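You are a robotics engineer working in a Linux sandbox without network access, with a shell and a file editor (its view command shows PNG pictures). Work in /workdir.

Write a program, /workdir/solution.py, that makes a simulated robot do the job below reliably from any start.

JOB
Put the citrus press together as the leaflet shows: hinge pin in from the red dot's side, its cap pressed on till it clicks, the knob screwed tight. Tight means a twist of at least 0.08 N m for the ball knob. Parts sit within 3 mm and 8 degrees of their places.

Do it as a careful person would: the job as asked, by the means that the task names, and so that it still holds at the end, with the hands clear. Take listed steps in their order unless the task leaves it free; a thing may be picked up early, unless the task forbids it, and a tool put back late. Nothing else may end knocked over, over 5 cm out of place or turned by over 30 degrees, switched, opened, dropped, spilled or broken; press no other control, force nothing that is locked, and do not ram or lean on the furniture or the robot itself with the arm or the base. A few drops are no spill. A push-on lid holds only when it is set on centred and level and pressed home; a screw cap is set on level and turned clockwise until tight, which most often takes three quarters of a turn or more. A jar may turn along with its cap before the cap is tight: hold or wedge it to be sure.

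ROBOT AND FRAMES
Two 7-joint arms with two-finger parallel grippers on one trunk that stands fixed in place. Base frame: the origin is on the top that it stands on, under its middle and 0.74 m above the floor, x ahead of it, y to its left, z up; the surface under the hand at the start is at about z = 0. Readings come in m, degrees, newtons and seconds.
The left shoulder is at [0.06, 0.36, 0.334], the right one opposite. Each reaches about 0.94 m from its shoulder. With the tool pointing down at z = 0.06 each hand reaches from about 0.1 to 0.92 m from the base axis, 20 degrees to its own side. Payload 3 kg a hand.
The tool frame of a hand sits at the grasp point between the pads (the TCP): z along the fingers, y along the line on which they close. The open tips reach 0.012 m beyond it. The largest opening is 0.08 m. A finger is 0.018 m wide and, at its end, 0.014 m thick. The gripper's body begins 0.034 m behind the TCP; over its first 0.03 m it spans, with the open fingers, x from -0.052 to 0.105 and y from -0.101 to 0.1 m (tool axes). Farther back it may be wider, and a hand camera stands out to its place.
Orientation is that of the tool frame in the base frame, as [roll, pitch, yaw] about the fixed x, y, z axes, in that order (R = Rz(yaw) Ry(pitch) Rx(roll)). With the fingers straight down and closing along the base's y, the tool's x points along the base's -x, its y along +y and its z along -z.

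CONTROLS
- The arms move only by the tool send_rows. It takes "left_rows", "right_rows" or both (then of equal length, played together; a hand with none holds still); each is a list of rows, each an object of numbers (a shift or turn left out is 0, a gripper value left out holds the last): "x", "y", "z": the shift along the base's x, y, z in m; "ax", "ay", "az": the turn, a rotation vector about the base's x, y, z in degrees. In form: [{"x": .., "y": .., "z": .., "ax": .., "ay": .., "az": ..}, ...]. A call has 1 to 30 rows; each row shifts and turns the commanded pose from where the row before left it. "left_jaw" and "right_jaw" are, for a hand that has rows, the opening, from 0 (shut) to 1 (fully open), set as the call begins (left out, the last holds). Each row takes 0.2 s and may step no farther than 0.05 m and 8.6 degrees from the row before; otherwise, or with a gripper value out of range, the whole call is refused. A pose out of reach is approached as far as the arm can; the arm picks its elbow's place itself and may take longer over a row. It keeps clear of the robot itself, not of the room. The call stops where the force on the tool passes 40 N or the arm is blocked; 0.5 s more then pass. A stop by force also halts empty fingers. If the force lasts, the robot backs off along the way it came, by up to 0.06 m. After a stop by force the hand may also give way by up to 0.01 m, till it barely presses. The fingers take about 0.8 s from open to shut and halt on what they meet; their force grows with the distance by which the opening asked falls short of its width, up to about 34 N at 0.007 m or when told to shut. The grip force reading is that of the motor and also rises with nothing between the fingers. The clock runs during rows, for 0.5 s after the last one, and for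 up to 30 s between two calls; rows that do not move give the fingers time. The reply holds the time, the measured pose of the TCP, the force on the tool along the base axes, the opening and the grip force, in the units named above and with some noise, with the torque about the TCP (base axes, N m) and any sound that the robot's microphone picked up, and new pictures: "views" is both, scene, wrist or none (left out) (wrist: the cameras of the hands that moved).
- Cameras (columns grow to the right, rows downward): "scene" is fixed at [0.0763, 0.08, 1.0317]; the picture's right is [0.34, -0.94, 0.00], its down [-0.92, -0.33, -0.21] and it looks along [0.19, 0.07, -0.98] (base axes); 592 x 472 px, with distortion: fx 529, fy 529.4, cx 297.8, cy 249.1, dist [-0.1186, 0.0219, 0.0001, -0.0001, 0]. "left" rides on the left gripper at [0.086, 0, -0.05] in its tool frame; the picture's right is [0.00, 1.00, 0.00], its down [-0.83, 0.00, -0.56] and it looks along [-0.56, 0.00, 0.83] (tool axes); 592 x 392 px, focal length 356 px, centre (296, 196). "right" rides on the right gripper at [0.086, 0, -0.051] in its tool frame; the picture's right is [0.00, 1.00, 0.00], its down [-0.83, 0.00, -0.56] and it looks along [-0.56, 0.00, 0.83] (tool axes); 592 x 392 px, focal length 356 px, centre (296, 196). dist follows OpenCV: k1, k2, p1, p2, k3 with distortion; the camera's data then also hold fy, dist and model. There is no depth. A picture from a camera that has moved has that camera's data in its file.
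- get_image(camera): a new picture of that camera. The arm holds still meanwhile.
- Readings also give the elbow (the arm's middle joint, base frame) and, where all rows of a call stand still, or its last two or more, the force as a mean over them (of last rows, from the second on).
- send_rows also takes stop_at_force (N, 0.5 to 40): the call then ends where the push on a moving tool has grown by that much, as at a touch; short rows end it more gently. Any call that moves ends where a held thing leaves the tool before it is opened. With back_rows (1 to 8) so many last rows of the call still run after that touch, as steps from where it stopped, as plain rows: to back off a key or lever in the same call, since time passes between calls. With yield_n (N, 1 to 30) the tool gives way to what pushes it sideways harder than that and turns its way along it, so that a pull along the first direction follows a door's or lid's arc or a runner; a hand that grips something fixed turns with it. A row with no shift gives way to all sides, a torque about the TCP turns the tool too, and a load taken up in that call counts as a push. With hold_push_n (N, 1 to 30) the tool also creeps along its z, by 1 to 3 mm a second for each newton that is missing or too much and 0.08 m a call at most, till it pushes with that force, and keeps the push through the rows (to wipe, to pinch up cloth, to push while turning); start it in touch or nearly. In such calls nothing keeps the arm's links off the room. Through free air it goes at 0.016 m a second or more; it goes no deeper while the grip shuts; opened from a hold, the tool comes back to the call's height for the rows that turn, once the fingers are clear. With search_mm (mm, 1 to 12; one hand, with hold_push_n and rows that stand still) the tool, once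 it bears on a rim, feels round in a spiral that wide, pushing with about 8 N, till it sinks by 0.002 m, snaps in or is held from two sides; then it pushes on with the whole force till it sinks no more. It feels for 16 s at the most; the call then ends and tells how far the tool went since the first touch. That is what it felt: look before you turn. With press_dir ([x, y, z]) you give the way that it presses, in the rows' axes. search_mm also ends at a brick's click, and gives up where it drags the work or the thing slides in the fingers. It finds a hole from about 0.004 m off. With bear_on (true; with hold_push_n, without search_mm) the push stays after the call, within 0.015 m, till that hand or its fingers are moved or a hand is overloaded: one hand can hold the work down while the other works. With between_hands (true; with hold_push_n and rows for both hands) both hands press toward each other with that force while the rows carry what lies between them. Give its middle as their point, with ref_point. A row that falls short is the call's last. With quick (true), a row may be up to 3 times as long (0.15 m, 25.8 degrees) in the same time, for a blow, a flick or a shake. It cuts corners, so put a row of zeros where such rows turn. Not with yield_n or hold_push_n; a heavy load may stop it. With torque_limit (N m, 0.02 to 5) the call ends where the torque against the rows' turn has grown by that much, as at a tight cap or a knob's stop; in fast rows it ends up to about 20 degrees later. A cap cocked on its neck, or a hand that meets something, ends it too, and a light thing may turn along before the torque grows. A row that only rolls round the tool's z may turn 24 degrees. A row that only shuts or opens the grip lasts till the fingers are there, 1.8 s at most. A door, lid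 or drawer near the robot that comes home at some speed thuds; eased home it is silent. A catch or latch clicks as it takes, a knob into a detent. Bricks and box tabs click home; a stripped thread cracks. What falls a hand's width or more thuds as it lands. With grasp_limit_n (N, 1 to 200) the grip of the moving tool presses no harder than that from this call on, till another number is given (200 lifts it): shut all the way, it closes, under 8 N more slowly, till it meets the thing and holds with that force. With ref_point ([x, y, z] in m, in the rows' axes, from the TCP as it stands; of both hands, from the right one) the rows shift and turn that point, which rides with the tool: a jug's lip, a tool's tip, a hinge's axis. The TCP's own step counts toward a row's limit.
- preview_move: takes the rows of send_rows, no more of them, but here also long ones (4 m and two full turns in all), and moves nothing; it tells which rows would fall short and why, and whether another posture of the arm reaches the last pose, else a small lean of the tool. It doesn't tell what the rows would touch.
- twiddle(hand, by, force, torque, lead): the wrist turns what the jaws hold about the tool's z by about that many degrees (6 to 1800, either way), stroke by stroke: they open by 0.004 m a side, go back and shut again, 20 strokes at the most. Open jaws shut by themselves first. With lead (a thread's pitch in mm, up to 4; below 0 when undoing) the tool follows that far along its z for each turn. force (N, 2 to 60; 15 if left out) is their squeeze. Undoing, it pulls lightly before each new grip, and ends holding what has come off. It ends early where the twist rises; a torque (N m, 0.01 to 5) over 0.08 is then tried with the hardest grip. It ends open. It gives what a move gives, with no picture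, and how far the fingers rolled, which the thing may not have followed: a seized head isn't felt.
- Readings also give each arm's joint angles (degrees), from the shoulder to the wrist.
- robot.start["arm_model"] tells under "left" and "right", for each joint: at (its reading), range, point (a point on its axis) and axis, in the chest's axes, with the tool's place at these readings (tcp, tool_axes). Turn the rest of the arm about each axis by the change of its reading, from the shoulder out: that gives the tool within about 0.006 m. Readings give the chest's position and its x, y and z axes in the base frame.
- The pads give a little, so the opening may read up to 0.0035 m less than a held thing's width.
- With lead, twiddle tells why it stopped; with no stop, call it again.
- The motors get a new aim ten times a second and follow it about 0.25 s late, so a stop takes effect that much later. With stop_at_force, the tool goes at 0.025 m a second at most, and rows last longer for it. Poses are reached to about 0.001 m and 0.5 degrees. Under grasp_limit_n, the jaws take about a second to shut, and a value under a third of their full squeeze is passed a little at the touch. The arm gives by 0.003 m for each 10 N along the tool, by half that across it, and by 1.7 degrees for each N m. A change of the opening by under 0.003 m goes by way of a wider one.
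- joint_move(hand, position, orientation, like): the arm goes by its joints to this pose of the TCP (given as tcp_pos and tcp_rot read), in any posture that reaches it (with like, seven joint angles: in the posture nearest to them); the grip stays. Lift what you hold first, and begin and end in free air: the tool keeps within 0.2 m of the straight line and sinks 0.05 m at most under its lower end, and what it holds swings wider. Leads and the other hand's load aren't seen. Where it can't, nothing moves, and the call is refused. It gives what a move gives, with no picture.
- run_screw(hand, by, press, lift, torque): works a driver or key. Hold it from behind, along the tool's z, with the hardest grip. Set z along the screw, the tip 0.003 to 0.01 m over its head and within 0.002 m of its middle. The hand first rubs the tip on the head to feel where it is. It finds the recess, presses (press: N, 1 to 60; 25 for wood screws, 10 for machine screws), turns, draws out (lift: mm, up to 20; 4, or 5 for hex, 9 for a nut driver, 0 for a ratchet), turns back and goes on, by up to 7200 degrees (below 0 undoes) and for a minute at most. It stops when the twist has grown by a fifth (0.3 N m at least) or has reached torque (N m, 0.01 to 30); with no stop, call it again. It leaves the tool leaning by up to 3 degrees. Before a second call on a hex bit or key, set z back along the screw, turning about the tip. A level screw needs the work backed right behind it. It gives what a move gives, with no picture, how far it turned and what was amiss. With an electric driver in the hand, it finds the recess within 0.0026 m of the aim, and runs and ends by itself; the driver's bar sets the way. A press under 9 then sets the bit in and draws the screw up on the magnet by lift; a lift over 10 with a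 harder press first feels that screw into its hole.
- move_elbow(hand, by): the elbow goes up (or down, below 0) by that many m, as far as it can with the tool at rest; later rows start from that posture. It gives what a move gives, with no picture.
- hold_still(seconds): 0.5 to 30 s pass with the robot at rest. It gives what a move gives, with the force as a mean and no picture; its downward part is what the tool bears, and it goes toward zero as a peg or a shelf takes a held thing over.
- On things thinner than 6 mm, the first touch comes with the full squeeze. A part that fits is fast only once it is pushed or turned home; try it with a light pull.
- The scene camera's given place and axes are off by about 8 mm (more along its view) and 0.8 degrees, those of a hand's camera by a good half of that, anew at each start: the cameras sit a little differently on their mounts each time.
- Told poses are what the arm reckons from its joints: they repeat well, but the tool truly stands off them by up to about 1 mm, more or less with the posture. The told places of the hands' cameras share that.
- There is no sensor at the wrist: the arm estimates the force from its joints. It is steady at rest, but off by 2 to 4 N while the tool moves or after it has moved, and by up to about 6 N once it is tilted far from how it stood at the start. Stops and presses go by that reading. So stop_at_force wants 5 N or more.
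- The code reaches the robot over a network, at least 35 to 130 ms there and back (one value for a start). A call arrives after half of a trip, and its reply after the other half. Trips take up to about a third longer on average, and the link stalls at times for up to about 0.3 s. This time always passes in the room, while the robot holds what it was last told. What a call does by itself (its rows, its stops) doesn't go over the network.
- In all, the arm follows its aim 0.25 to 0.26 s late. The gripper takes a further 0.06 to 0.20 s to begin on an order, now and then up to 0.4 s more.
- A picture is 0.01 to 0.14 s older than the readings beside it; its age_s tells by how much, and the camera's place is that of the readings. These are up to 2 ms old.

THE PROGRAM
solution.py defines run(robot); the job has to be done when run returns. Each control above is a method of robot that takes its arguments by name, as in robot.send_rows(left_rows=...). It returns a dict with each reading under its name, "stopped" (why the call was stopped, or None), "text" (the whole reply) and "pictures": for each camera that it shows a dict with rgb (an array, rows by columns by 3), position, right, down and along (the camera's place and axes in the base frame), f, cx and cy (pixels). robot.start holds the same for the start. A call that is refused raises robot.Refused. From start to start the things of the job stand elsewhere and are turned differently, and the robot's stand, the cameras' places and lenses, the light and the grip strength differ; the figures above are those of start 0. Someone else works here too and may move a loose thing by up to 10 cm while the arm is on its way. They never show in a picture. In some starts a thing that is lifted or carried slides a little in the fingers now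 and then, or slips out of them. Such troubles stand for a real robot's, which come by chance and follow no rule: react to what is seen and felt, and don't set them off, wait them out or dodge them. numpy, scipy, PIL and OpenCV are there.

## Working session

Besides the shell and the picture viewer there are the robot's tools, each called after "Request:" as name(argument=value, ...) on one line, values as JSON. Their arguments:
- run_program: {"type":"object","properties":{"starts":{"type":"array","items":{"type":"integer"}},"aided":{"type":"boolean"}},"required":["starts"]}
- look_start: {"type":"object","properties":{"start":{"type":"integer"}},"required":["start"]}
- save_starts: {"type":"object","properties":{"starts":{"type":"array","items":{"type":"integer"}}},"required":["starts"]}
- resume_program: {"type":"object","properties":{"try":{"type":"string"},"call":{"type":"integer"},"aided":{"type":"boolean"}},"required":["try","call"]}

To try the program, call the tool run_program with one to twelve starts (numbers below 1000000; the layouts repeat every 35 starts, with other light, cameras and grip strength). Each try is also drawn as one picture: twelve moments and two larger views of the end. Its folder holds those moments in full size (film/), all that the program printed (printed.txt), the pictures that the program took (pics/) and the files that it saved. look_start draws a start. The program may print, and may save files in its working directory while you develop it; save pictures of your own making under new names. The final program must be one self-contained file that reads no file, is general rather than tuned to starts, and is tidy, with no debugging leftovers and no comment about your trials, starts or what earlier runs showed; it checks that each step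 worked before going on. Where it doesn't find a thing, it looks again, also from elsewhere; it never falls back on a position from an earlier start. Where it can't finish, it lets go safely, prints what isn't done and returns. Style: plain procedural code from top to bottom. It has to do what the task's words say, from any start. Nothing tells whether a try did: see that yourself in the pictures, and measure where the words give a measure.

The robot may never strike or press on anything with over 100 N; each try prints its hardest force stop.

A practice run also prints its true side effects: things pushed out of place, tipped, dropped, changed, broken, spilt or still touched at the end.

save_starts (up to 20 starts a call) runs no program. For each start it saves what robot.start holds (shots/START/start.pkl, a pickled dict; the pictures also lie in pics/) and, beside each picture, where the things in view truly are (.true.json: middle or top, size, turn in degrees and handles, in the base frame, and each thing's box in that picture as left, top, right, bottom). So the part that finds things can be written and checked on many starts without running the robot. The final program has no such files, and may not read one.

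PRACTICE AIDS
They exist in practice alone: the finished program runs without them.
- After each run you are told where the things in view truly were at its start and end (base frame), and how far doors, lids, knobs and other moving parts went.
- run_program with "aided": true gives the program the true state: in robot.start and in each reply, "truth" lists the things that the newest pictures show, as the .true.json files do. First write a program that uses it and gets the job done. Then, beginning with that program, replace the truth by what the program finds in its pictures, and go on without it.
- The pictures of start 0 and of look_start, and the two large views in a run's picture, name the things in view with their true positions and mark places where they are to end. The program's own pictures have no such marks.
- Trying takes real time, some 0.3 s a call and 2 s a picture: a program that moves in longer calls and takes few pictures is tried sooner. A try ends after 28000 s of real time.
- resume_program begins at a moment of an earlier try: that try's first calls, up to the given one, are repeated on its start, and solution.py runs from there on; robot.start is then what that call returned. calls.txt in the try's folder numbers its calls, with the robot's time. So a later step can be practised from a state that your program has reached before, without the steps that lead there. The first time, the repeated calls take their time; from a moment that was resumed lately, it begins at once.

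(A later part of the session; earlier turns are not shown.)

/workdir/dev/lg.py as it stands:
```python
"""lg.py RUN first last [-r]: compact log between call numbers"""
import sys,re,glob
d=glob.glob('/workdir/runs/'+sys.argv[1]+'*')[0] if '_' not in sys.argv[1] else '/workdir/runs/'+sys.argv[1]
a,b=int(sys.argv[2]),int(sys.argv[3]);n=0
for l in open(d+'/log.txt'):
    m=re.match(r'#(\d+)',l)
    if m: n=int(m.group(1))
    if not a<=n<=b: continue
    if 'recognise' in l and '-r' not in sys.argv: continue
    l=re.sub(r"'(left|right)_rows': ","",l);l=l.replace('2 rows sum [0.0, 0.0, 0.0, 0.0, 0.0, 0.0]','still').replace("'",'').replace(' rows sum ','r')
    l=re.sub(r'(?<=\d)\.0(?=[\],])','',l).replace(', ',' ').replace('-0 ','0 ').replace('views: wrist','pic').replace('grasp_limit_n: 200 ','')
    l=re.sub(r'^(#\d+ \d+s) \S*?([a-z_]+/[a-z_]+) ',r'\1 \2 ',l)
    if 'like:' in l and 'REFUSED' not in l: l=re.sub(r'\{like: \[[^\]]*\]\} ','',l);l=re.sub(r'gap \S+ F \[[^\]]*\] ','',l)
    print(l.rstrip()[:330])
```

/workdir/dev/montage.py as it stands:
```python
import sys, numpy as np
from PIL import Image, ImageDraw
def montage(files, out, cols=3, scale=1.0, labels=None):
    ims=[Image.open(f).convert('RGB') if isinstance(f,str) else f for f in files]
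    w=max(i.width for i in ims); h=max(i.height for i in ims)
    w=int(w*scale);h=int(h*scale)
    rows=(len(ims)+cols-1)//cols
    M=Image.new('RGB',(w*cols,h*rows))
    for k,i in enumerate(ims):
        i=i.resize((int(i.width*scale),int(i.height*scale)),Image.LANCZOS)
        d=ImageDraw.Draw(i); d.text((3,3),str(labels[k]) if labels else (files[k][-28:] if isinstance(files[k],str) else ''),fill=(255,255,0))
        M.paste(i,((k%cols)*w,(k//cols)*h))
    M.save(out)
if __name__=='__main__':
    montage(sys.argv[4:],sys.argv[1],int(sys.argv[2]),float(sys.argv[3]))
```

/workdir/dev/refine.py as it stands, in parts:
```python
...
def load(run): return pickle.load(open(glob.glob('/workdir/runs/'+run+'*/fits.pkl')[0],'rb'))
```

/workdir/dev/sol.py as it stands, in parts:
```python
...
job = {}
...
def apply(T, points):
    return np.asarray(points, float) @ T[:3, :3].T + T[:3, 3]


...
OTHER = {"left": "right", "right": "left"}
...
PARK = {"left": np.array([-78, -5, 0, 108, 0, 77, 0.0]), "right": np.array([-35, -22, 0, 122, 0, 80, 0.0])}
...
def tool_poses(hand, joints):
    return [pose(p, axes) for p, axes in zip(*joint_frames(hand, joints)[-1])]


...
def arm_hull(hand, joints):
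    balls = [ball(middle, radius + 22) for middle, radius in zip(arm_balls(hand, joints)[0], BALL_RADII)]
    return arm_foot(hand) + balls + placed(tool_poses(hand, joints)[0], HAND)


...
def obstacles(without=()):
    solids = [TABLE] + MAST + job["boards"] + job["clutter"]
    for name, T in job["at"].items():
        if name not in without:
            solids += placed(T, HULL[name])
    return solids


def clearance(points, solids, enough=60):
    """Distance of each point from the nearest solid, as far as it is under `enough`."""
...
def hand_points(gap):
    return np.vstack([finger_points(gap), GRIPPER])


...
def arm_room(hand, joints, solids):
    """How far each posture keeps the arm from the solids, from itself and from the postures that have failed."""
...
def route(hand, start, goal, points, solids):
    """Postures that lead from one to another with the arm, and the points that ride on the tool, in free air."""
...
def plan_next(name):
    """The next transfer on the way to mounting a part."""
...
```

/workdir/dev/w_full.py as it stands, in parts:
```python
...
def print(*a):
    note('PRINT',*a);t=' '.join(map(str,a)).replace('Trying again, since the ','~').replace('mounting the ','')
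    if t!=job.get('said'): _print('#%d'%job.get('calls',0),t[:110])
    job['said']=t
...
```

```bash
cd /workdir/dev && python3 lg.py 033_start1 372 411 | grep -v "FIT\|swing" | cut -c1-170 | head -30; python3 lg.py 033_start1 424 441 | grep -v FIT | cut -c1-170; cat > t_route.py <<'EOF'
from offline import *
import pickle,time,sys
job.update(pickle.load(open('/workdir/runs/%s/cp_%s.pkl'%tuple(sys.argv[1:3]),'rb')));print(job['shunned'],job['held'])
p=plan_next(sys.argv[3]);h=p['hand'];print(h,p['cost'],p['take']['cost'],p['take']['joints'].round(),p['take']['path'][0][:3,3].round(),p['put']['joints'].round())
solids=obstacles()+arm_hull(OTHER[h],PARK[OTHER[h]]);t0=time.time()
try: print(np.round(route(h,PARK[h],p['take']['joints'],hand_points(30)[::2],solids)),time.time()-t0)
except Trouble as e: print(e,time.time()-t0)
J=np.linspace(PARK[h],p['take']['joints'],10)
for j in J: print(j.round(),tool_poses(h,j)[0][:3,3].round(),clearance(apply(tool_poses(h,j)[0],hand_points(30)),solids).min().round(),arm_room(h,j[None],solids).round())
EOF
python3 t_route.py 033_start1 412 knob
```

```text
#372 737s press_together/shift_both l {2r[0.1 -0.2 0 0 0 0] 2r[-0.3 1.2 0 0 0 0]} -> [442.2 241.9 156.7] gap 15.6 F [-3.6 6.3 -0.9] R [462.3 169.7 149.2] [0.7 -6.1 -1.6]
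#373 738s press_together/shift_both l {2r[0.4 -1.2 0 0 0 0] 2r[-0.3 1.2 0 0 0 0]} -> [442.7 241.5 156.5] gap 15.6 F [-5.2 7.5 -0.3] R [462.4 169.3 149.3] [1.9 -8.8 0.1]
#374 739s press_together/shift_both l {2r[0.2 -0.7 0 0 0 0] 2r[-0.3 1.2 0 0 0 0]} -> [442.4 241.1 157] gap 15.6 F [-6.1 9.4 -0.4] R [462.6 169.4 149.2] [2.1 -9.6 -0.1]
#375 740s press_together/shift_both l {2r[0.1 -0.4 0 0 0 0] 2r[-0.3 1.2 0 0 0 0]} -> [442.5 240.5 156.6] gap 15.6 F [-5.9 11.2 -1.1] R [462.6 169.9 149.4] [2 -12 1.2]  he
#376 741s press_together/shift_both l {2r[-0.6 2.1 0 0 0 0] 2r[1.2 -4.1 0 0 0 0]} -> [442.4 240.4 156.8] gap 15.6 F [-4.9 5.1 -0.8] R [462.2 169.6 149.7] [1.4 -5.1 -0.6]
  >> press_together True snap cpu 0
#377 743s back_out/move r {7r[13.8 -79.5 16.8 0 0 0.1]} -> [475.5 90.9 166.1] gap 0.0 F [-0.5 -1.3 -1.6]
#378 744s let_go/jaws l {still left_jaw: 0.34500000000000003} -> [442.9 240.3 157] gap 27.4 F [-3.2 1.3 1.2]
#379 747s back_out/move l {10r[20.8 8.1 82.9 0.1 0 0.5]} -> [463.6 248 240.5] gap 27.4 F [-2.1 2.3 -0.5]
#380 748s shows_in_place/look l {still pic} -> [463.6 248.5 240.3] gap 27.4 F [-1.7 2.2 -0.5]
  >> shows_in_place cap True [[0.1 0.3 -1] [-0.2 0.2 0]] cpu 1
== advance knob checkpoint 380
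#386 759s look_down/look l {still pic} -> [481.7 195.9 410.6] gap 27.4 F [-1.7 1.5 1.3]
  >> plan_next knob right mounts=False cost=0.9 tilt=30 cpu 4
#396 784s fetch/jaws r {still right_jaw: 0.575} -> [224.7 189.1 94.4] gap 46.4 F [-0.1 -0.6 0.3]
#397 785s fetch/look r {still pic} -> [224.7 189.1 94.4] gap 46.4 F [0.3 -0.6 0.2]
#398 786s fetch/move r {2r[36.6 9.7 -20 0.1 0 0.1]} -> [261.3 198.8 74.3] gap 46.4 F [-0.1 0 -0.6]
#399 787s fetch/look r {still pic} -> [261.2 198.7 74.4] gap 46.4 F [-0.5 -0.5 -1.1]
#400 788s fetch/move r {2r[-0.2 0.2 -29.8 0 0 -1]} -> [261.1 199.8 44.9] gap 46.4 F [0 -1.3 0.1]
#401 790s fetch/feel r {7r[0 -0.2 -25 0 0 -0.2] stop_at_force: 10} -> [261.6 199.5 20.3] gap 46.4 F [0 -0.2 1.5]
#402 792s fetch/jaws r {still right_jaw: 0.0} -> [261.6 199.4 20.4] gap 26.6 F [-0.2 -0.3 1]
#403 793s fetch/move r {2r[-0.1 -0.1 9.9 0 0 0]} -> [260.7 199.1 30] gap 26.6 F [1 0 0.1]
#404 794s fetch/move r {2r[0.1 0 44.9 0 0 -0.1]} -> [261 198.5 74.4] gap 26.6 F [0.7 -0.1 -0.6]
#405 795s look_at_load/look r {still pic} -> [261 198.9 74.3] gap 26.6 F [1.3 0 -0.4]
#408 799s look_at_load/look r {still pic} -> [194.8 164.9 129.2] gap 26.6 F [0.7 0 -0.2]
#409 801s set_down/move r {5r[-0.1 -0.5 -90.1 -0.2 0.1 0.2]} -> [194.6 164.7 39.4] gap 26.6 F [0.2 -0.4 0.4]
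#410 803s set_down/move r {6r[0 0 -20.1 -0.1 0 0]} -> [194.9 164.3 20.4] gap 26.6 F [0.3 -0.7 3.6]
#411 804s let_go/jaws r {still right_jaw: 0.4875} -> [195 164.2 19.4] gap 38.8 F [0.4 -1.1 0.2]
#424 836s look_down/look l {still pic} -> [481.7 195.1 410.5] gap 27.4 F [-2.2 1 1.8]
  >> plan_next knob right mounts=True cost=0.9 tilt=0 cpu 1
#425 840s park/swing l -> [495.7 596 414.3] J [-42 -1 12 105 4 92 9]
#426 843s park/swing l -> [173 883.3 443] J [-76 -5 -2 108 0 77 0]
#427 845s set_out/swing r -> [534.5 -249 454.8] J [-6 -28 19 136 2 46 -14]
#428 848s set_out/swing r -> [517.8 12 453.4] J [21 -11 18 123 -4 38 -37]
#429 849s set_out/swing r -> [349 263.8 418.9] J [49 7 17 110 -13 30 -59]
#430 851s set_out/swing r -> [198.7 162.2 97.1] J [56 23 18 129 -13 30 -51]
#431 853s fetch/jaws r {still right_jaw: 0.575} -> [197.9 161.8 96.8] gap 45.6 F [0.4 -0.6 0.6]
#432 854s fetch/look r {still pic} -> [197.9 161.8 96.9] gap 45.6 F [0.2 -1.1 0.1]
#433 855s fetch/move r {1r[-3 1.1 -24 0 0 0.8]} -> [195.2 163.6 73.4] gap 45.6 F [0.1 -1.4 1.8]
#434 856s fetch/look r {still pic} -> [195 163.3 73.3] gap 45.6 F [0.6 -0.9 1.9]
#435 858s fetch/move r {2r[0 0 -30.1 -0.1 -0.1 2.5]} -> [194.7 163.5 42.3] gap 45.6 F [0 0.7 1.6]
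#436 860s fetch/feel r {7r[0.1 0 -24.7 0.1 0 0] stop_at_force: 10} -> [195 163.4 18] gap 45.6 F [0.3 -0.6 0.1]
#437 861s fetch/jaws r {still right_jaw: 0.0} -> [194.9 163.4 18] gap 26.2 F [0.1 -0.6 0.4]
#438 862s fetch/move r {3r[0 0 10 0.1 0 0]} -> [194.8 163.4 28.2] gap 27.0 F [0.4 0.9 0.5]
#439 863s fetch/move r {2r[0.1 0 45 0.1 0 -0.1]} -> [195.2 163.4 73.6] gap 25.8 F [1 -0.6 0.2]
#440 864s look_at_load/look r {still pic} -> [194.8 163.2 73.3] gap 25.8 F [0.3 -0.8 0.3]
PRINT Trying again since no free way for the right arm.
== advance knob checkpoint 440
  >> plan_put knob right mounts=True cost=0.0 tilt=- cpu 1
PRINT Trying again since no free way for the right arm.
== advance knob checkpoint 440
  >> plan_put knob right mounts=False cost=0.0 tilt=- cpu 0
PRINT Trying again since no free way for the right arm.
== advance knob checkpoint 440
  >> plan_put knob right mounts=False cost=0.0 tilt=- cpu 0
PRINT Trying again since no free way for the right arm.
== advance knob checkpoint 440
  >> plan_put knob right mounts=False cost=0.0 tilt=- cpu 0
PRINT Trying again since no free way for the right arm.
== advance knob checkpoint 440
  >> plan_put knob right mounts=False cost=0.0 tilt=- cpu 0
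PRINT Trying again since no free way for the right arm.
== advance knob checkpoint 440
  >> plan_put knob right mounts=False cost=0.0 tilt=- cpu 0
PRINT Trying again since no free way for the right arm.
== advance knob checkpoint 440
  >> plan_put knob right mounts=False cost=0.0 tilt=- cpu 0
PRINT Trying again since no free way for the right arm.
PRINT Giving up since a step failed too often.
  >> plan_put knob right mounts=False cost=0.0 tilt=- cpu 0
PRINT Trying again since no free way for the right arm.
  >> plan_put knob right mounts=False cost=0.0 tilt=- cpu 0
PRINT Trying again since no free way for the right arm.
  >> plan_put knob right mounts=False cost=0.0 tilt=- cpu 0
PRINT Trying again since no free way for the right arm.
  >> plan_put knob right mounts=False cost=0.0 tilt=- cpu 0
PRINT Trying again since no free way for the right arm.
  >> plan_put knob right mounts=False cost=0.0 tilt=- cpu 0
PRINT Trying again since no free way for the right arm.
  >> plan_put knob right mounts=False cost=0.0 tilt=- cpu 0
PRINT Trying again since no free way for the right arm.
  >> plan_put knob right mounts=False cost=0.0 tilt=- cpu 0
PRINT Trying again since no free way for the right arm.
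  >> plan_put knob right mounts=False cost=0.0 tilt=- cpu 0
PRINT Trying again since no free way for the right arm.
  >> plan_put knob right mounts=False cost=0.0 tilt=- cpu 0
PRINT Trying again since no free way for the right arm.
  >> plan_put knob right mounts=False cost=0.0 tilt=- cpu 0
PRINT Trying again since no free way for the right arm.
PRINT Giving up since a step failed too often.
PRINT Not done: mounting the knob.
{'left': [], 'right': [array([ 29.7,  75.7,  61.2,  81.2, -19.5,  42.4, 101.9]), array([-156.64773263,  -83.35290735, -111.27263357,   80.48414268,
        -32.87972165,   48.07687024,  105.        ])]} None
right 0.8916408550618289 0.5220351679255484 [  58.   23.   16.  128.  -12.   30. -126.] [198. 167.  97.] [ 49.   7.  16. 124.  -3.  50. -39.]
[[ -35.  -22.    0.  122.    0.   80.    0.]
 [ -39.  -15.   20.  119.  -10.   58.  -21.]
 [  33.  -45.   -4.  161.  -12.   43.  -33.]
 [  69.  -66.   -4.  161.   11.   54.  -62.]
 [  58.   23.   16.  128.  -12.   30. -126.]] 1.0107707977294922
[-35. -22.   0. 122.   0.  80.   0.] [ 419. -612.  465.] 60.0 [64.]
[-25. -17.   2. 123.  -1.  74. -14.] [ 488. -545.  429.] 60.0 [64.]
[-14. -12.   4. 123.  -3.  69. -28.] [ 540. -458.  390.] 60.0 [64.]
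[ -4.  -7.   5. 124.  -4.  63. -42.] [ 569. -358.  349.] 60.0 [64.]
[  6.  -2.   7. 125.  -6.  58. -56.] [ 573. -248.  307.] 60.0 [64.]
[ 17.   3.   9. 125.  -7.  52. -70.] [ 549. -138.  265.] 47.0 [64.]
[ 27.   8.  11. 126.  -8.  47. -84.] [496. -34. 222.] 60.0 [64.]
[ 37.  13.  13. 127. -10.  41. -98.] [417.  56. 179.] 57.0 [64.]
[  48.   18.   15.  127.  -11.   36. -112.] [316. 125. 137.] -1.0 [64.]
[  58.   23.   16.  128.  -12.   30. -126.] [198. 167.  97.] 24.0 [43.]
```

```bash
cd /workdir/dev && python3 lg.py 033_start2 196 216 | cut -c1-210 | grep -v swing; python3 lg.py 033_start2 243 250 | cut -c1-260; echo; python3 lg.py 033_start4 138 153 -r| cut -c1-200 | grep -v swing; echo; python3 lg.py 033_start7 120 133 -r | cut -c1-200| grep -v swing
```

```text
#198 406s fetch/jaws l {still left_jaw: 0.45} -> [188.9 686.3 135.7] gap 36.6 F [2.4 0.7 -1.1]
#199 407s fetch/look l {still pic} -> [188.8 686.3 135.7] gap 36.6 F [2.3 0.6 -0.8]
   FIT68 locate {lever: [0.74 -1.43 0 0 0 0.1] slack: [-0.04 0 -0.06 0 0 0]} {lever: 0.56}
#200 409s fetch/move l {4r[-70.7 -29.8 -29.1 0.1 0 0.1]} -> [118.1 657.1 106.6] gap 36.6 F [2.3 0.3 -1.6]
#201 410s fetch/look l {still pic} -> [118.2 657.1 106.7] gap 36.6 F [2.3 0.5 -1.8]
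   FIT69 locate {lever: [0.04 1.4 0 0 0 0.08] slack: [0.06 0 0.09 -0.01 0 0]} {lever: 0.58}
#202 411s fetch/move l {2r[1.4 0.4 -30.1 0 0 0.1]} -> [120.2 657 76.9] gap 36.6 F [0.6 0.4 -0.9]
#203 413s fetch/feel l {7r[-0.1 0 -25.1 -0.1 -0.1 0] stop_at_force: 10} -> [119.1 657.1 51.4] gap 36.6 F [1.2 -0.4 -1.7]
#204 414s fetch/jaws l {still left_jaw: 0.0} -> [119.8 657.8 53.2] gap 15.9 F [-0.6 -2.6 7.3]
#205 416s fetch/move l {3r[0.2 0 10 0.1 0.1 0]} -> [119.6 657.1 61.2] gap 15.9 F [0.2 -1.2 -4.5]
#206 417s fetch/move l {2r[0 0.1 45.1 0 0 -0.1]} -> [119.7 657 106.6] gap 15.9 F [1.4 1.4 -4]
#207 418s look_at_load/look l {still pic} -> [119.6 657 106.5] gap 15.9 F [1.2 1.4 -4]
   FIT70 check_grip {lever: [0.03 0 -0.03 -0.01 0.03 -0.06]} {lever: 0.15}
   FIT71 check_grip {lever: [0.52 -0.03 0.69 -0.01 0.84 -0.18]} {lever: 0.16}
   FIT72 check_grip {lever: [-1.56 0.01 6.11 -0.04 8.88 0.06]} {lever: 0.18}
PRINT Trying again since the lever does not sit in the fingers as it should.
== advance lever checkpoint 207
  >> plan_put lever left mounts=True cost=0.0 tilt=- cpu 0
#210 423s look_at_load/look l {still pic} -> [344 426.8 256.1] gap 15.9 F [1.8 0.1 -1.5]
   FIT73 check_grip {lever: [0.04 -0.01 0.03 0 -0.02 -0.06]} {lever: 0.14}
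   FIT74 check_grip {lever: [0.86 -0.09 0.13 -0.02 0.79 -0.37]} {lever: 0.17}
   FIT75 check_grip {lever: [-1.71 0.01 5.76 0.08 8.6 0.04]} {lever: 0.23}
PRINT Trying again since the lever does not sit in the fingers as it should.
== advance lever checkpoint 210
  >> plan_put lever left mounts=False cost=0.0 tilt=- cpu 0
#212 427s look_at_load/look l {still pic} -> [225.1 603.5 165.3] gap 15.9 F [0.5 1 -3.5]
   FIT76 check_grip {lever: [0.04 -0.01 0.02 -0.03 0.03 -0.08]} {lever: 0.22}
   FIT77 check_grip {lever: [-0.15 -0.01 -0.59 -0.03 -0.42 -0.15]} {lever: 0.23}
   FIT78 check_grip {lever: [2.24 -0.01 3.01 -0.11 3.23 -0.01]} {lever: 0.23}
PRINT Trying again since the lever does not sit in the fingers as it should.
== advance lever checkpoint 212
  >> plan_put lever left mounts=False cost=0.0 tilt=- cpu 0
#215 433s look_at_load/look l {still pic} -> [224.6 603.3 164.7] gap 15.9 F [-0.8 0.2 -4.6]
   FIT79 check_grip {lever: [0.02 0 -0.04 0 0.02 -0]} {lever: 0.23}
   FIT80 check_grip {lever: [0.19 0 0.05 0 0.2 -0.05]} {lever: 0.22}
   FIT81 check_grip {lever: [1.92 0.01 2.4 -0.07 2.71 0.05]} {lever: 0.22}
PRINT Trying again since the lever does not sit in the fingers as it should.
== advance lever checkpoint 215
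  >> plan_put lever left mounts=False cost=0.0 tilt=- cpu 0
#243 477s look_at_load/look l {still pic} -> [224.8 602.8 106.6] gap 15.9 F [0.1 1 -4.5]
   FIT93 check_grip {lever: [0.13 0 0.1 -0.02 0.17 -0.09]} {lever: 0.17}
   FIT94 check_grip {lever: [0.33 0.04 1.57 0.01 0.82 -0.25]} {lever: 0.21}
   FIT95 check_grip {lever: [0.91 -0.04 4.97 -0.04 -3.42 0.08]} {lever: 0.28}
#244 479s set_out/swing l -> [336.4 615.9 232.2] J [20 -29 -72 145 -4 64 -166]
#245 481s set_out/swing l -> [409.3 501.8 293.4] J [18 -30 -40 146 -15 66 -173]
#246 482s set_out/swing l -> [344.3 426.3 255.8] J [14 -23 -19 151 -17 80 -192]
#247 483s look_at_load/look l {still pic} -> [344.3 426.5 256.3] gap 15.9 F [1.2 -0.2 -2.1]
   FIT96 check_grip {lever: [0.04 0 0.11 -0.02 0.12 -0.06]} {lever: 0.25}
   FIT97 check_grip {lever: [0.05 -0.01 0.21 0.08 0.17 -0.11]} {lever: 0.26}
   FIT98 check_grip {lever: [4.2 -0.09 -4.78 0.07 3.02 0.08]} {lever: 0.35}
   FIT99 check_stand {} {stand: 0 cup: 0 funnel: 0 reamer: 0.0}
   FIT100 check_stand {} {stand: 0 cup: 0 funnel: 0 reamer: 0.0}
PRINT Trying again since the stand is not where it was.
== advance lever checkpoint 247
  >> plan_put lever left mounts=True cost=0.0 tilt=- cpu 0
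#248 485s set_out/swing l -> [340.3 427.3 259.3] J [22 -26 -27 151 -20 82 -189]
#249 486s look_at_load/look l {still pic} -> [340.3 427.3 259.1] gap 15.9 F [1.6 -0.8 -1.9]
   FIT101 check_grip {lever: [-0.01 -0.01 0.05 0.01 0.03 -0.01]} {lever: 0.37}
   FIT102 check_grip {lever: [-0.3 0.03 -0.73 0 -0.58 -0.03]} {lever: 0.32}
   FIT103 check_grip {lever: [-0.01 -0.02 0.06 0.04 0.03 -0.01]} {lever: 0.36}
   FIT104 check_stand {} {stand: 0 cup: 0 funnel: 0 reamer: 0.0}
   FIT105 check_stand {} {stand: 0 cup: 0 funnel: 0 reamer: 0.0}
PRINT Trying again since the stand is not where it was.
== advance lever checkpoint 249
  >> plan_put lever left mounts=False cost=0.0 tilt=- cpu 0
#250 489s set_out/swing l -> [299.2 513.3 213.2] J [-17 -19 -17 155 -3 72 -175]

#138 331s fetch/jaws l {still left_jaw: 0.425} -> [386.5 648.8 94.5] gap 34.3 F [1.4 -0.7 -0.2]
#139 332s fetch/look l {still pic} -> [386.5 648.8 94.5] gap 34.3 F [1.1 -0.9 -0.6]
   FIT34 locate {funnel: [0.06 -0.23 0 0 0 -0.23] slack: [-0.03 0 0.03 0 0 -0]} {funnel: 0.74}
#140 333s fetch/move l {1r[5.5 -7.3 -9.4 0 0.1 -0.2]} -> [392.1 640.9 85.9] gap 34.3 F [0.1 -0.6 0.3]
#141 334s fetch/look l {still pic} -> [391.8 641.1 86] gap 34.3 F [-0.5 -0.4 -0.5]
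   FIT35 locate {funnel: [0.07 -0.02 0 0 0 0] slack: [0.18 0 -0.18 0 0.01 -0]} {funnel: 0.71}
#142 335s fetch/move l {2r[0 0.1 -29.9 0.1 0 0]} -> [392.2 641.9 55.5] gap 34.3 F [0.2 -2.1 0.3]
#143 337s fetch/feel l {7r[0 -0.1 -25 -0.1 0 0] stop_at_force: 10} -> [391.9 640.9 30.9] gap 34.3 F [0.4 -1 0.4]
#144 339s fetch/jaws l {still left_jaw: 0.0} -> [391.8 641 30.9] gap 13.6 F [0.7 -0.6 0.6]
#145 340s fetch/move l {2r[0.1 0.1 9.9 -0.1 0 0]} -> [391.8 641.3 40.5] gap 13.6 F [0.4 -0.1 -1.1]
#146 340s fetch/move l {2r[0.1 0 45.1 0.1 0 0]} -> [392.4 641 85.7] gap 14.3 F [1.7 -2.4 -1.6]
#147 342s look_at_load/look l {still pic} -> [392.4 641.1 85.5] gap 0.0 F [1.8 -1.7 -0.8] stopped in row 2 (left hand): the held thing left the tool; the commanded pose is now the measured one stopped
PRINT Trying again since the funnel does not sit in the fingers as it should.
#148 343s regain_free_air/jaws l {still left_jaw: 0.425} -> [392.4 641.1 85.4] gap 34.1 F [1.8 -1.4 -1.1]
== advance funnel checkpoint 148
#151 347s look_down/look l {still pic} -> [384.1 469.7 409.9] gap 34.1 F [1.3 0.9 1.2]
  >> recognise stand 0.87 [303 470 0 -86] cpu 0
  >> recognise funnel 0.82 [403 624 0 125] cpu 1
  >> recognise lever 0.57 [165 150 0 30] cpu 1
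  >> recognise reamer 0.88 [228 374 0 -0] cpu 0
  >> recognise knob 0.92 [262 271 0 0] cpu 0
  >> recognise pin 0.75 [437 221 20 -82] cpu 0
  >> recognise cap 0.84 [430 272 20 -82] cpu 0

#120 258s fetch/look l {still pic} -> [388 363.8 85.2] gap 34.2 F [-0.2 0.9 0.8]
   FIT33 locate {funnel: [-0.29 0.16 0 0 0 0.01] slack: [0.04 0 -0.15 0 0 0]} {funnel: 0.77}
#121 259s fetch/move l {2r[-0.3 -0.1 -30.1 0 0 -0.1]} -> [387.8 363.4 55] gap 34.2 F [-0.2 -0.7 0.6]
#122 261s fetch/feel l {7r[0 0.1 -24.9 0 -0.1 0.1] stop_at_force: 10} -> [388.2 363.8 29.9] gap 34.2 F [-0.2 0.5 -0.3]
#123 263s fetch/jaws l {still left_jaw: 0.0} -> [388.2 363.8 29.9] gap 13.6 F [-0.7 0.4 0]
#124 264s fetch/move l {3r[-0.1 0 10 0 0 0.1]} -> [388.4 364.4 40.4] gap 13.6 F [-0.7 0.7 -1.1]
#125 265s fetch/move l {2r[-0.2 -0.3 44.9 -0.1 0 0]} -> [387.4 363.7 85.3] gap 14.8 F [0.4 -0.6 -0.2]
#126 266s look_at_load/look l {still pic} -> [387.5 363.8 85.1] gap 0.0 F [0.1 -0.6 0.1] stopped in row 2 (left hand): the held thing left the tool; the commanded pose is now the measured one stopped 
PRINT Trying again since the funnel does not sit in the fingers as it should.
#127 268s regain_free_air/jaws l {still left_jaw: 0.425} -> [387.5 363.8 85.1] gap 33.9 F [-0.1 -0.3 -0.1]
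== advance funnel checkpoint 127
#133 277s look_down/look l {still pic} -> [452.5 81 410.5] gap 33.9 F [-0.4 -0.6 -1]
  >> recognise stand 0.88 [371 80 0 -93] cpu 0
  >> recognise funnel 0.80 [386 365 0 16] cpu 1
  >> recognise lever 0.70 [303 236 0 -85] cpu 0
  >> recognise reamer 0.76 [200 -68 0 -0] cpu 0
  >> recognise pin 0.71 [363 -91 20 -97] cpu 0
  >> recognise cap 0.88 [372 -40 20 -101] cpu 0
```

```bash
cd /workdir/dev && python3 lg.py 033_start6 232 246 | cut -c1-230 | grep -v "FIT.*grip"; python3 lg.py 033_start8 158 210 | cut -c1-300 | grep -v "FIT.*grip\|swing"| head -42; python3 showfit.py 033_start2 1 70 73 99
```

```text
#232 508s fetch/feel r {7r[-0.1 0.1 -24.9 -0.1 0 0] stop_at_force: 10} -> [206.1 -14.1 29.8] gap 33.6 F [0.2 0 0.4]
#233 509s fetch/jaws r {still right_jaw: 0.0} -> [206 -14 29.8] gap 13.4 F [0 -0.1 0.5]
#234 510s fetch/move r {2r[0.1 -0.1 10 0 0 0]} -> [206.7 -14.8 39.8] gap 13.4 F [-0.4 -0.3 -1]
#235 511s fetch/move r {2r[-0.1 0.2 45 0 0 0]} -> [206.5 -14.4 85] gap 13.4 F [-0.9 0.4 0.3]
#236 512s look_at_load/look r {still pic} -> [206.6 -14.3 84.9] gap 13.4 F [-0.9 0.3 0.4]
#237 515s set_out/swing r -> [391.6 6.1 281.5] J [42 -7 20 144 101 -10 -104]
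#238 517s set_out/swing r -> [490.8 -93.9 525.5] J [31 -27 14 142 73 -12 -99]
REFUSED advance/advance/set_out/swing right {like: [2 -58 -4 123 30 8 -63]} from [31 -27 14 142 73 -12 -99]
PRINT Trying again since joint_move was refused: it found no way there; nothing moved.
== advance funnel checkpoint 238
  >> plan_put funnel right mounts=True cost=0.0 tilt=- cpu 0
#239 519s set_out/swing r -> [448.6 -44.8 467.6] J [16 -32 22 143 33 27 -61]
#240 521s set_out/swing r -> [382.1 -93.5 266] J [-14 -33 56 150 28 49 -13]
#241 523s set_out/swing r -> [263.8 -234.2 127.4] J [-47 -35 92 155 25 72 33]
#242 525s set_out/swing r -> [230.4 -110.6 153.2] J [-28 -4 89 148 -7 70 30]
#243 528s set_out/swing r -> [175.8 34.8 188] J [-17 30 94 141 -41 66 30]
#244 529s set_out/swing r -> [86.7 170.1 234.9] J [-2 62 94 133 -74 61 30]
#245 530s look_at_load/look r {still pic} -> [86.4 170.2 234.5] gap 13.4 F [-0.9 1.1 -0.9]
   FIT68 check_stand {} {stand: 0 cup: 0.0}
   FIT69 check_stand {} {stand: 0 cup: 0.0}
PRINT Trying again since the stand is not where it was.
== advance funnel checkpoint 245
  >> plan_put funnel right mounts=False cost=0.0 tilt=- cpu 0
#246 535s set_out/swing r -> [421.5 72.6 276.5] J [-43 38 90 134 -29 28 -6]
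#158 336s look_at_load/look r {still pic} -> [169.8 132.3 78.3] gap 38.5 F [-0.4 0.8 -3]
#161 340s look_at_load/look r {still pic} -> [334.8 82.6 229.6] gap 38.5 F [0.7 1.3 -0.6]
   FIT58 check_stand {slack: [0.02 0.01 0.08 0.01 -0.01 0] stand: [0.74 0.46 0 0 0 -0.25] cup: [-0.43 -1.29 0 0 0 -0] funnel: [-0.07 -0.03 0.04 0.01 -0.03 -0.05]} {stand: 0.81 cup: 0.42 funnel: 0.78}
#162 342s mount/move r {1r[-0.7 0 -21.7 1.4 2.3 -0.2]} -> [334.8 81.7 207.9] gap 38.5 F [0.5 0.2 -1.1]
#163 343s look_at_load/look r {still pic} -> [334.6 81.8 208.2] gap 38.5 F [0.3 0 -1.4]
   FIT62 check_stand {slack: [0 0 -0.12 0.01 -0.03 -0] stand: [0.25 -0.13 0 0 0 0.15] cup: [-0.18 -0.38 0 0 0 0] funnel: [0.21 -0.01 0.11 0.06 -0.03 -0.15]} {stand: 0.81 cup: 0.36 funnel: 0.77}
#164 345s lower_in/move r {3r[-0.4 0 -71.1 0 0.1 0.1]} -> [333.7 82 136.6] gap 38.5 F [1.5 1.7 -1]
#165 346s look_at_load/look r {still pic} -> [333.8 81.9 136.7] gap 38.5 F [1.2 1.8 -1.1]
   FIT66 check_stand {slack: [0.12 0.03 0.51 0.03 0.04 -0.01] stand: [0.05 0.05 0 0 0 0.06] cup: [1.13 -0.12 0 0 0 0] funnel: [-0.05 0.3 0.06 -0.13 0.23 0.17]} {stand: 0.6 cup: 0.47 funnel: 0.85}
#166 348s lower_in/feel r {4r[-0.1 0.1 -10.7 0.1 0.2 0.1] stop_at_force: 10} -> [334.6 82.4 132.4] gap 38.5 F [-0.8 0.9 0.6] stopped in row 4 (right hand): the force on the tool changed by as much as was asked; the commanded pose now lies on the rows line as far along as the tool got stopped in row 
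PRINT Trying again since the reamer stopped 7 mm from its place.
#167 350s back_out/move r {8r[0.3 0 96.9 -1.6 -2.4 0.1]} -> [334.6 82.1 228.8] gap 38.5 F [0.9 2.2 -2.3]
== advance reamer checkpoint 167
  >> plan_put reamer right mounts=True cost=0.0 tilt=- cpu 0
#169 353s look_at_load/look r {still pic} -> [334 82 227.7] gap 38.5 F [0.4 0.4 -0.6]
   FIT70 check_stand {slack: [-0.03 0 -0.5 -0.01 -0.03 0] stand: [-0.06 -0.2 0 0 0 -0.07] cup: [-0.31 -0.37 0 0 0 0] funnel: [-0.2 0.02 0.09 0.13 -0.09 -0.32]} {stand: 0.83 cup: 0.36 funnel: 0.76}
#170 355s mount/move r {2r[-0.7 0.5 -19.7 -3.3 -6.2 -0.1]} -> [333.1 82.5 207.6] gap 38.5 F [1 -0.7 0.1]
#171 356s look_at_load/look r {still pic} -> [333.1 82.6 207.9] gap 38.5 F [0.6 -0.9 -0.3]
   FIT74 check_stand {slack: [0 0 0.05 0.03 -0.02 0] stand: [-0.1 0 0 0 0 -0] cup: [-0.1 -0.13 0 0 0 0] funnel: [-0.09 0.02 0.09 0.07 -0.06 0.07]} {stand: 0.8 cup: 0.45 funnel: 0.78}
#172 358s lower_in/move r {3r[0 0.2 -71.2 0 0 -0.1]} -> [333.1 82.7 136.2] gap 38.5 F [0.1 -0.3 -0.2]
#173 359s look_at_load/look r {still pic} -> [332.8 82.6 136.5] gap 38.5 F [0.5 -0.2 -0.1]
   FIT78 check_stand {slack: [0.14 0.05 0.6 0.02 0 -0.01] stand: [0.1 0.1 0 0 0 0.14] funnel: [-0.07 0.18 0.07 -0.06 0.15 0.1]} {stand: 0.68 cup: 0 funnel: 0.81}
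#174 362s lower_in/feel r {4r[-0.1 -0.1 -10.7 0.1 0.2 0.2] stop_at_force: 10} -> [333.9 82.8 131.5] gap 38.5 F [0.4 1.8 0.5] stopped in row 4 (right hand): the force on the tool changed by as much as was asked; the commanded pose now lies on the rows line as far along as the tool got stopped in row 
PRINT Trying again since the reamer stopped 6 mm from its place.
#175 364s back_out/move r {8r[-0.1 -0.6 96 3.3 6.2 0.2]} -> [332.3 82 227.5] gap 38.5 F [-0.3 1.9 -2.5]
== advance reamer checkpoint 175
  >> plan_put reamer right mounts=False cost=0.0 tilt=- cpu 0
#180 373s look_at_load/look r {still pic} -> [137.7 136.1 132.6] gap 38.5 F [-1 0.2 -0.9]
#181 375s set_down/move r {5r[0.5 0.3 -90.7 -3.3 5.6 0]} -> [137.3 136.5 41.7] gap 38.5 F [0.2 -0.1 -0.4]
#182 376s set_down/move r {5r[0.2 0 -20 -0.1 0 -0.1]} -> [138.2 136.6 23.2] gap 38.5 F [0.4 0.1 1.2]
#183 378s let_go/jaws r {still right_jaw: 0.6375} -> [138.2 136.4 21.9] gap 51.5 F [0.1 0.7 -1.3]
#184 380s back_out/move r {10r[-0.7 -0.3 110.3 3.3 -5.5 0.1]} -> [137 135.9 132] gap 51.5 F [0 -0.6 -2.8]
== advance reamer checkpoint 184
#187 384s look_down/look r {still pic} -> [433.1 81.7 410.1] gap 51.5 F [0.3 -1.3 -1.7]
#189 388s look_down/look r {still pic} -> [216.2 135.2 410.8] gap 51.5 F [0.1 -1.1 -2]
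  >> plan_next reamer right mounts=True cost=1.2 tilt=0 cpu 1
#192 394s fetch/jaws r {still right_jaw: 0.725} -> [138.2 133.3 92] gap 58.3 F [0.9 -1.3 -0.8]
#193 395s fetch/look r {still pic} -> [138.2 133.3 92] gap 58.3 F [0.7 -1.1 -0.8]
   FIT82 locate {reamer: [0.08 0.32 0 0 0 -0.59] slack: [0 0 0.35 0 0 0]} {reamer: 0.81}
#194 396s fetch/move r {1r[-3.2 1.6 -13.4 -0.1 0.1 -0.7]} -> [134.6 134.6 78.5] gap 58.3 F [0 0.6 -1.5]
#195 397s fetch/look r {still pic} -> [135.1 134.4 78.3] gap 58.3 F [0 1.1 -1]
   FIT83 locate {reamer: [0.18 -0.23 0 0 0 0.17] slack: [0 0 0.22 0.01 0 0]} {reamer: 0.83}
```

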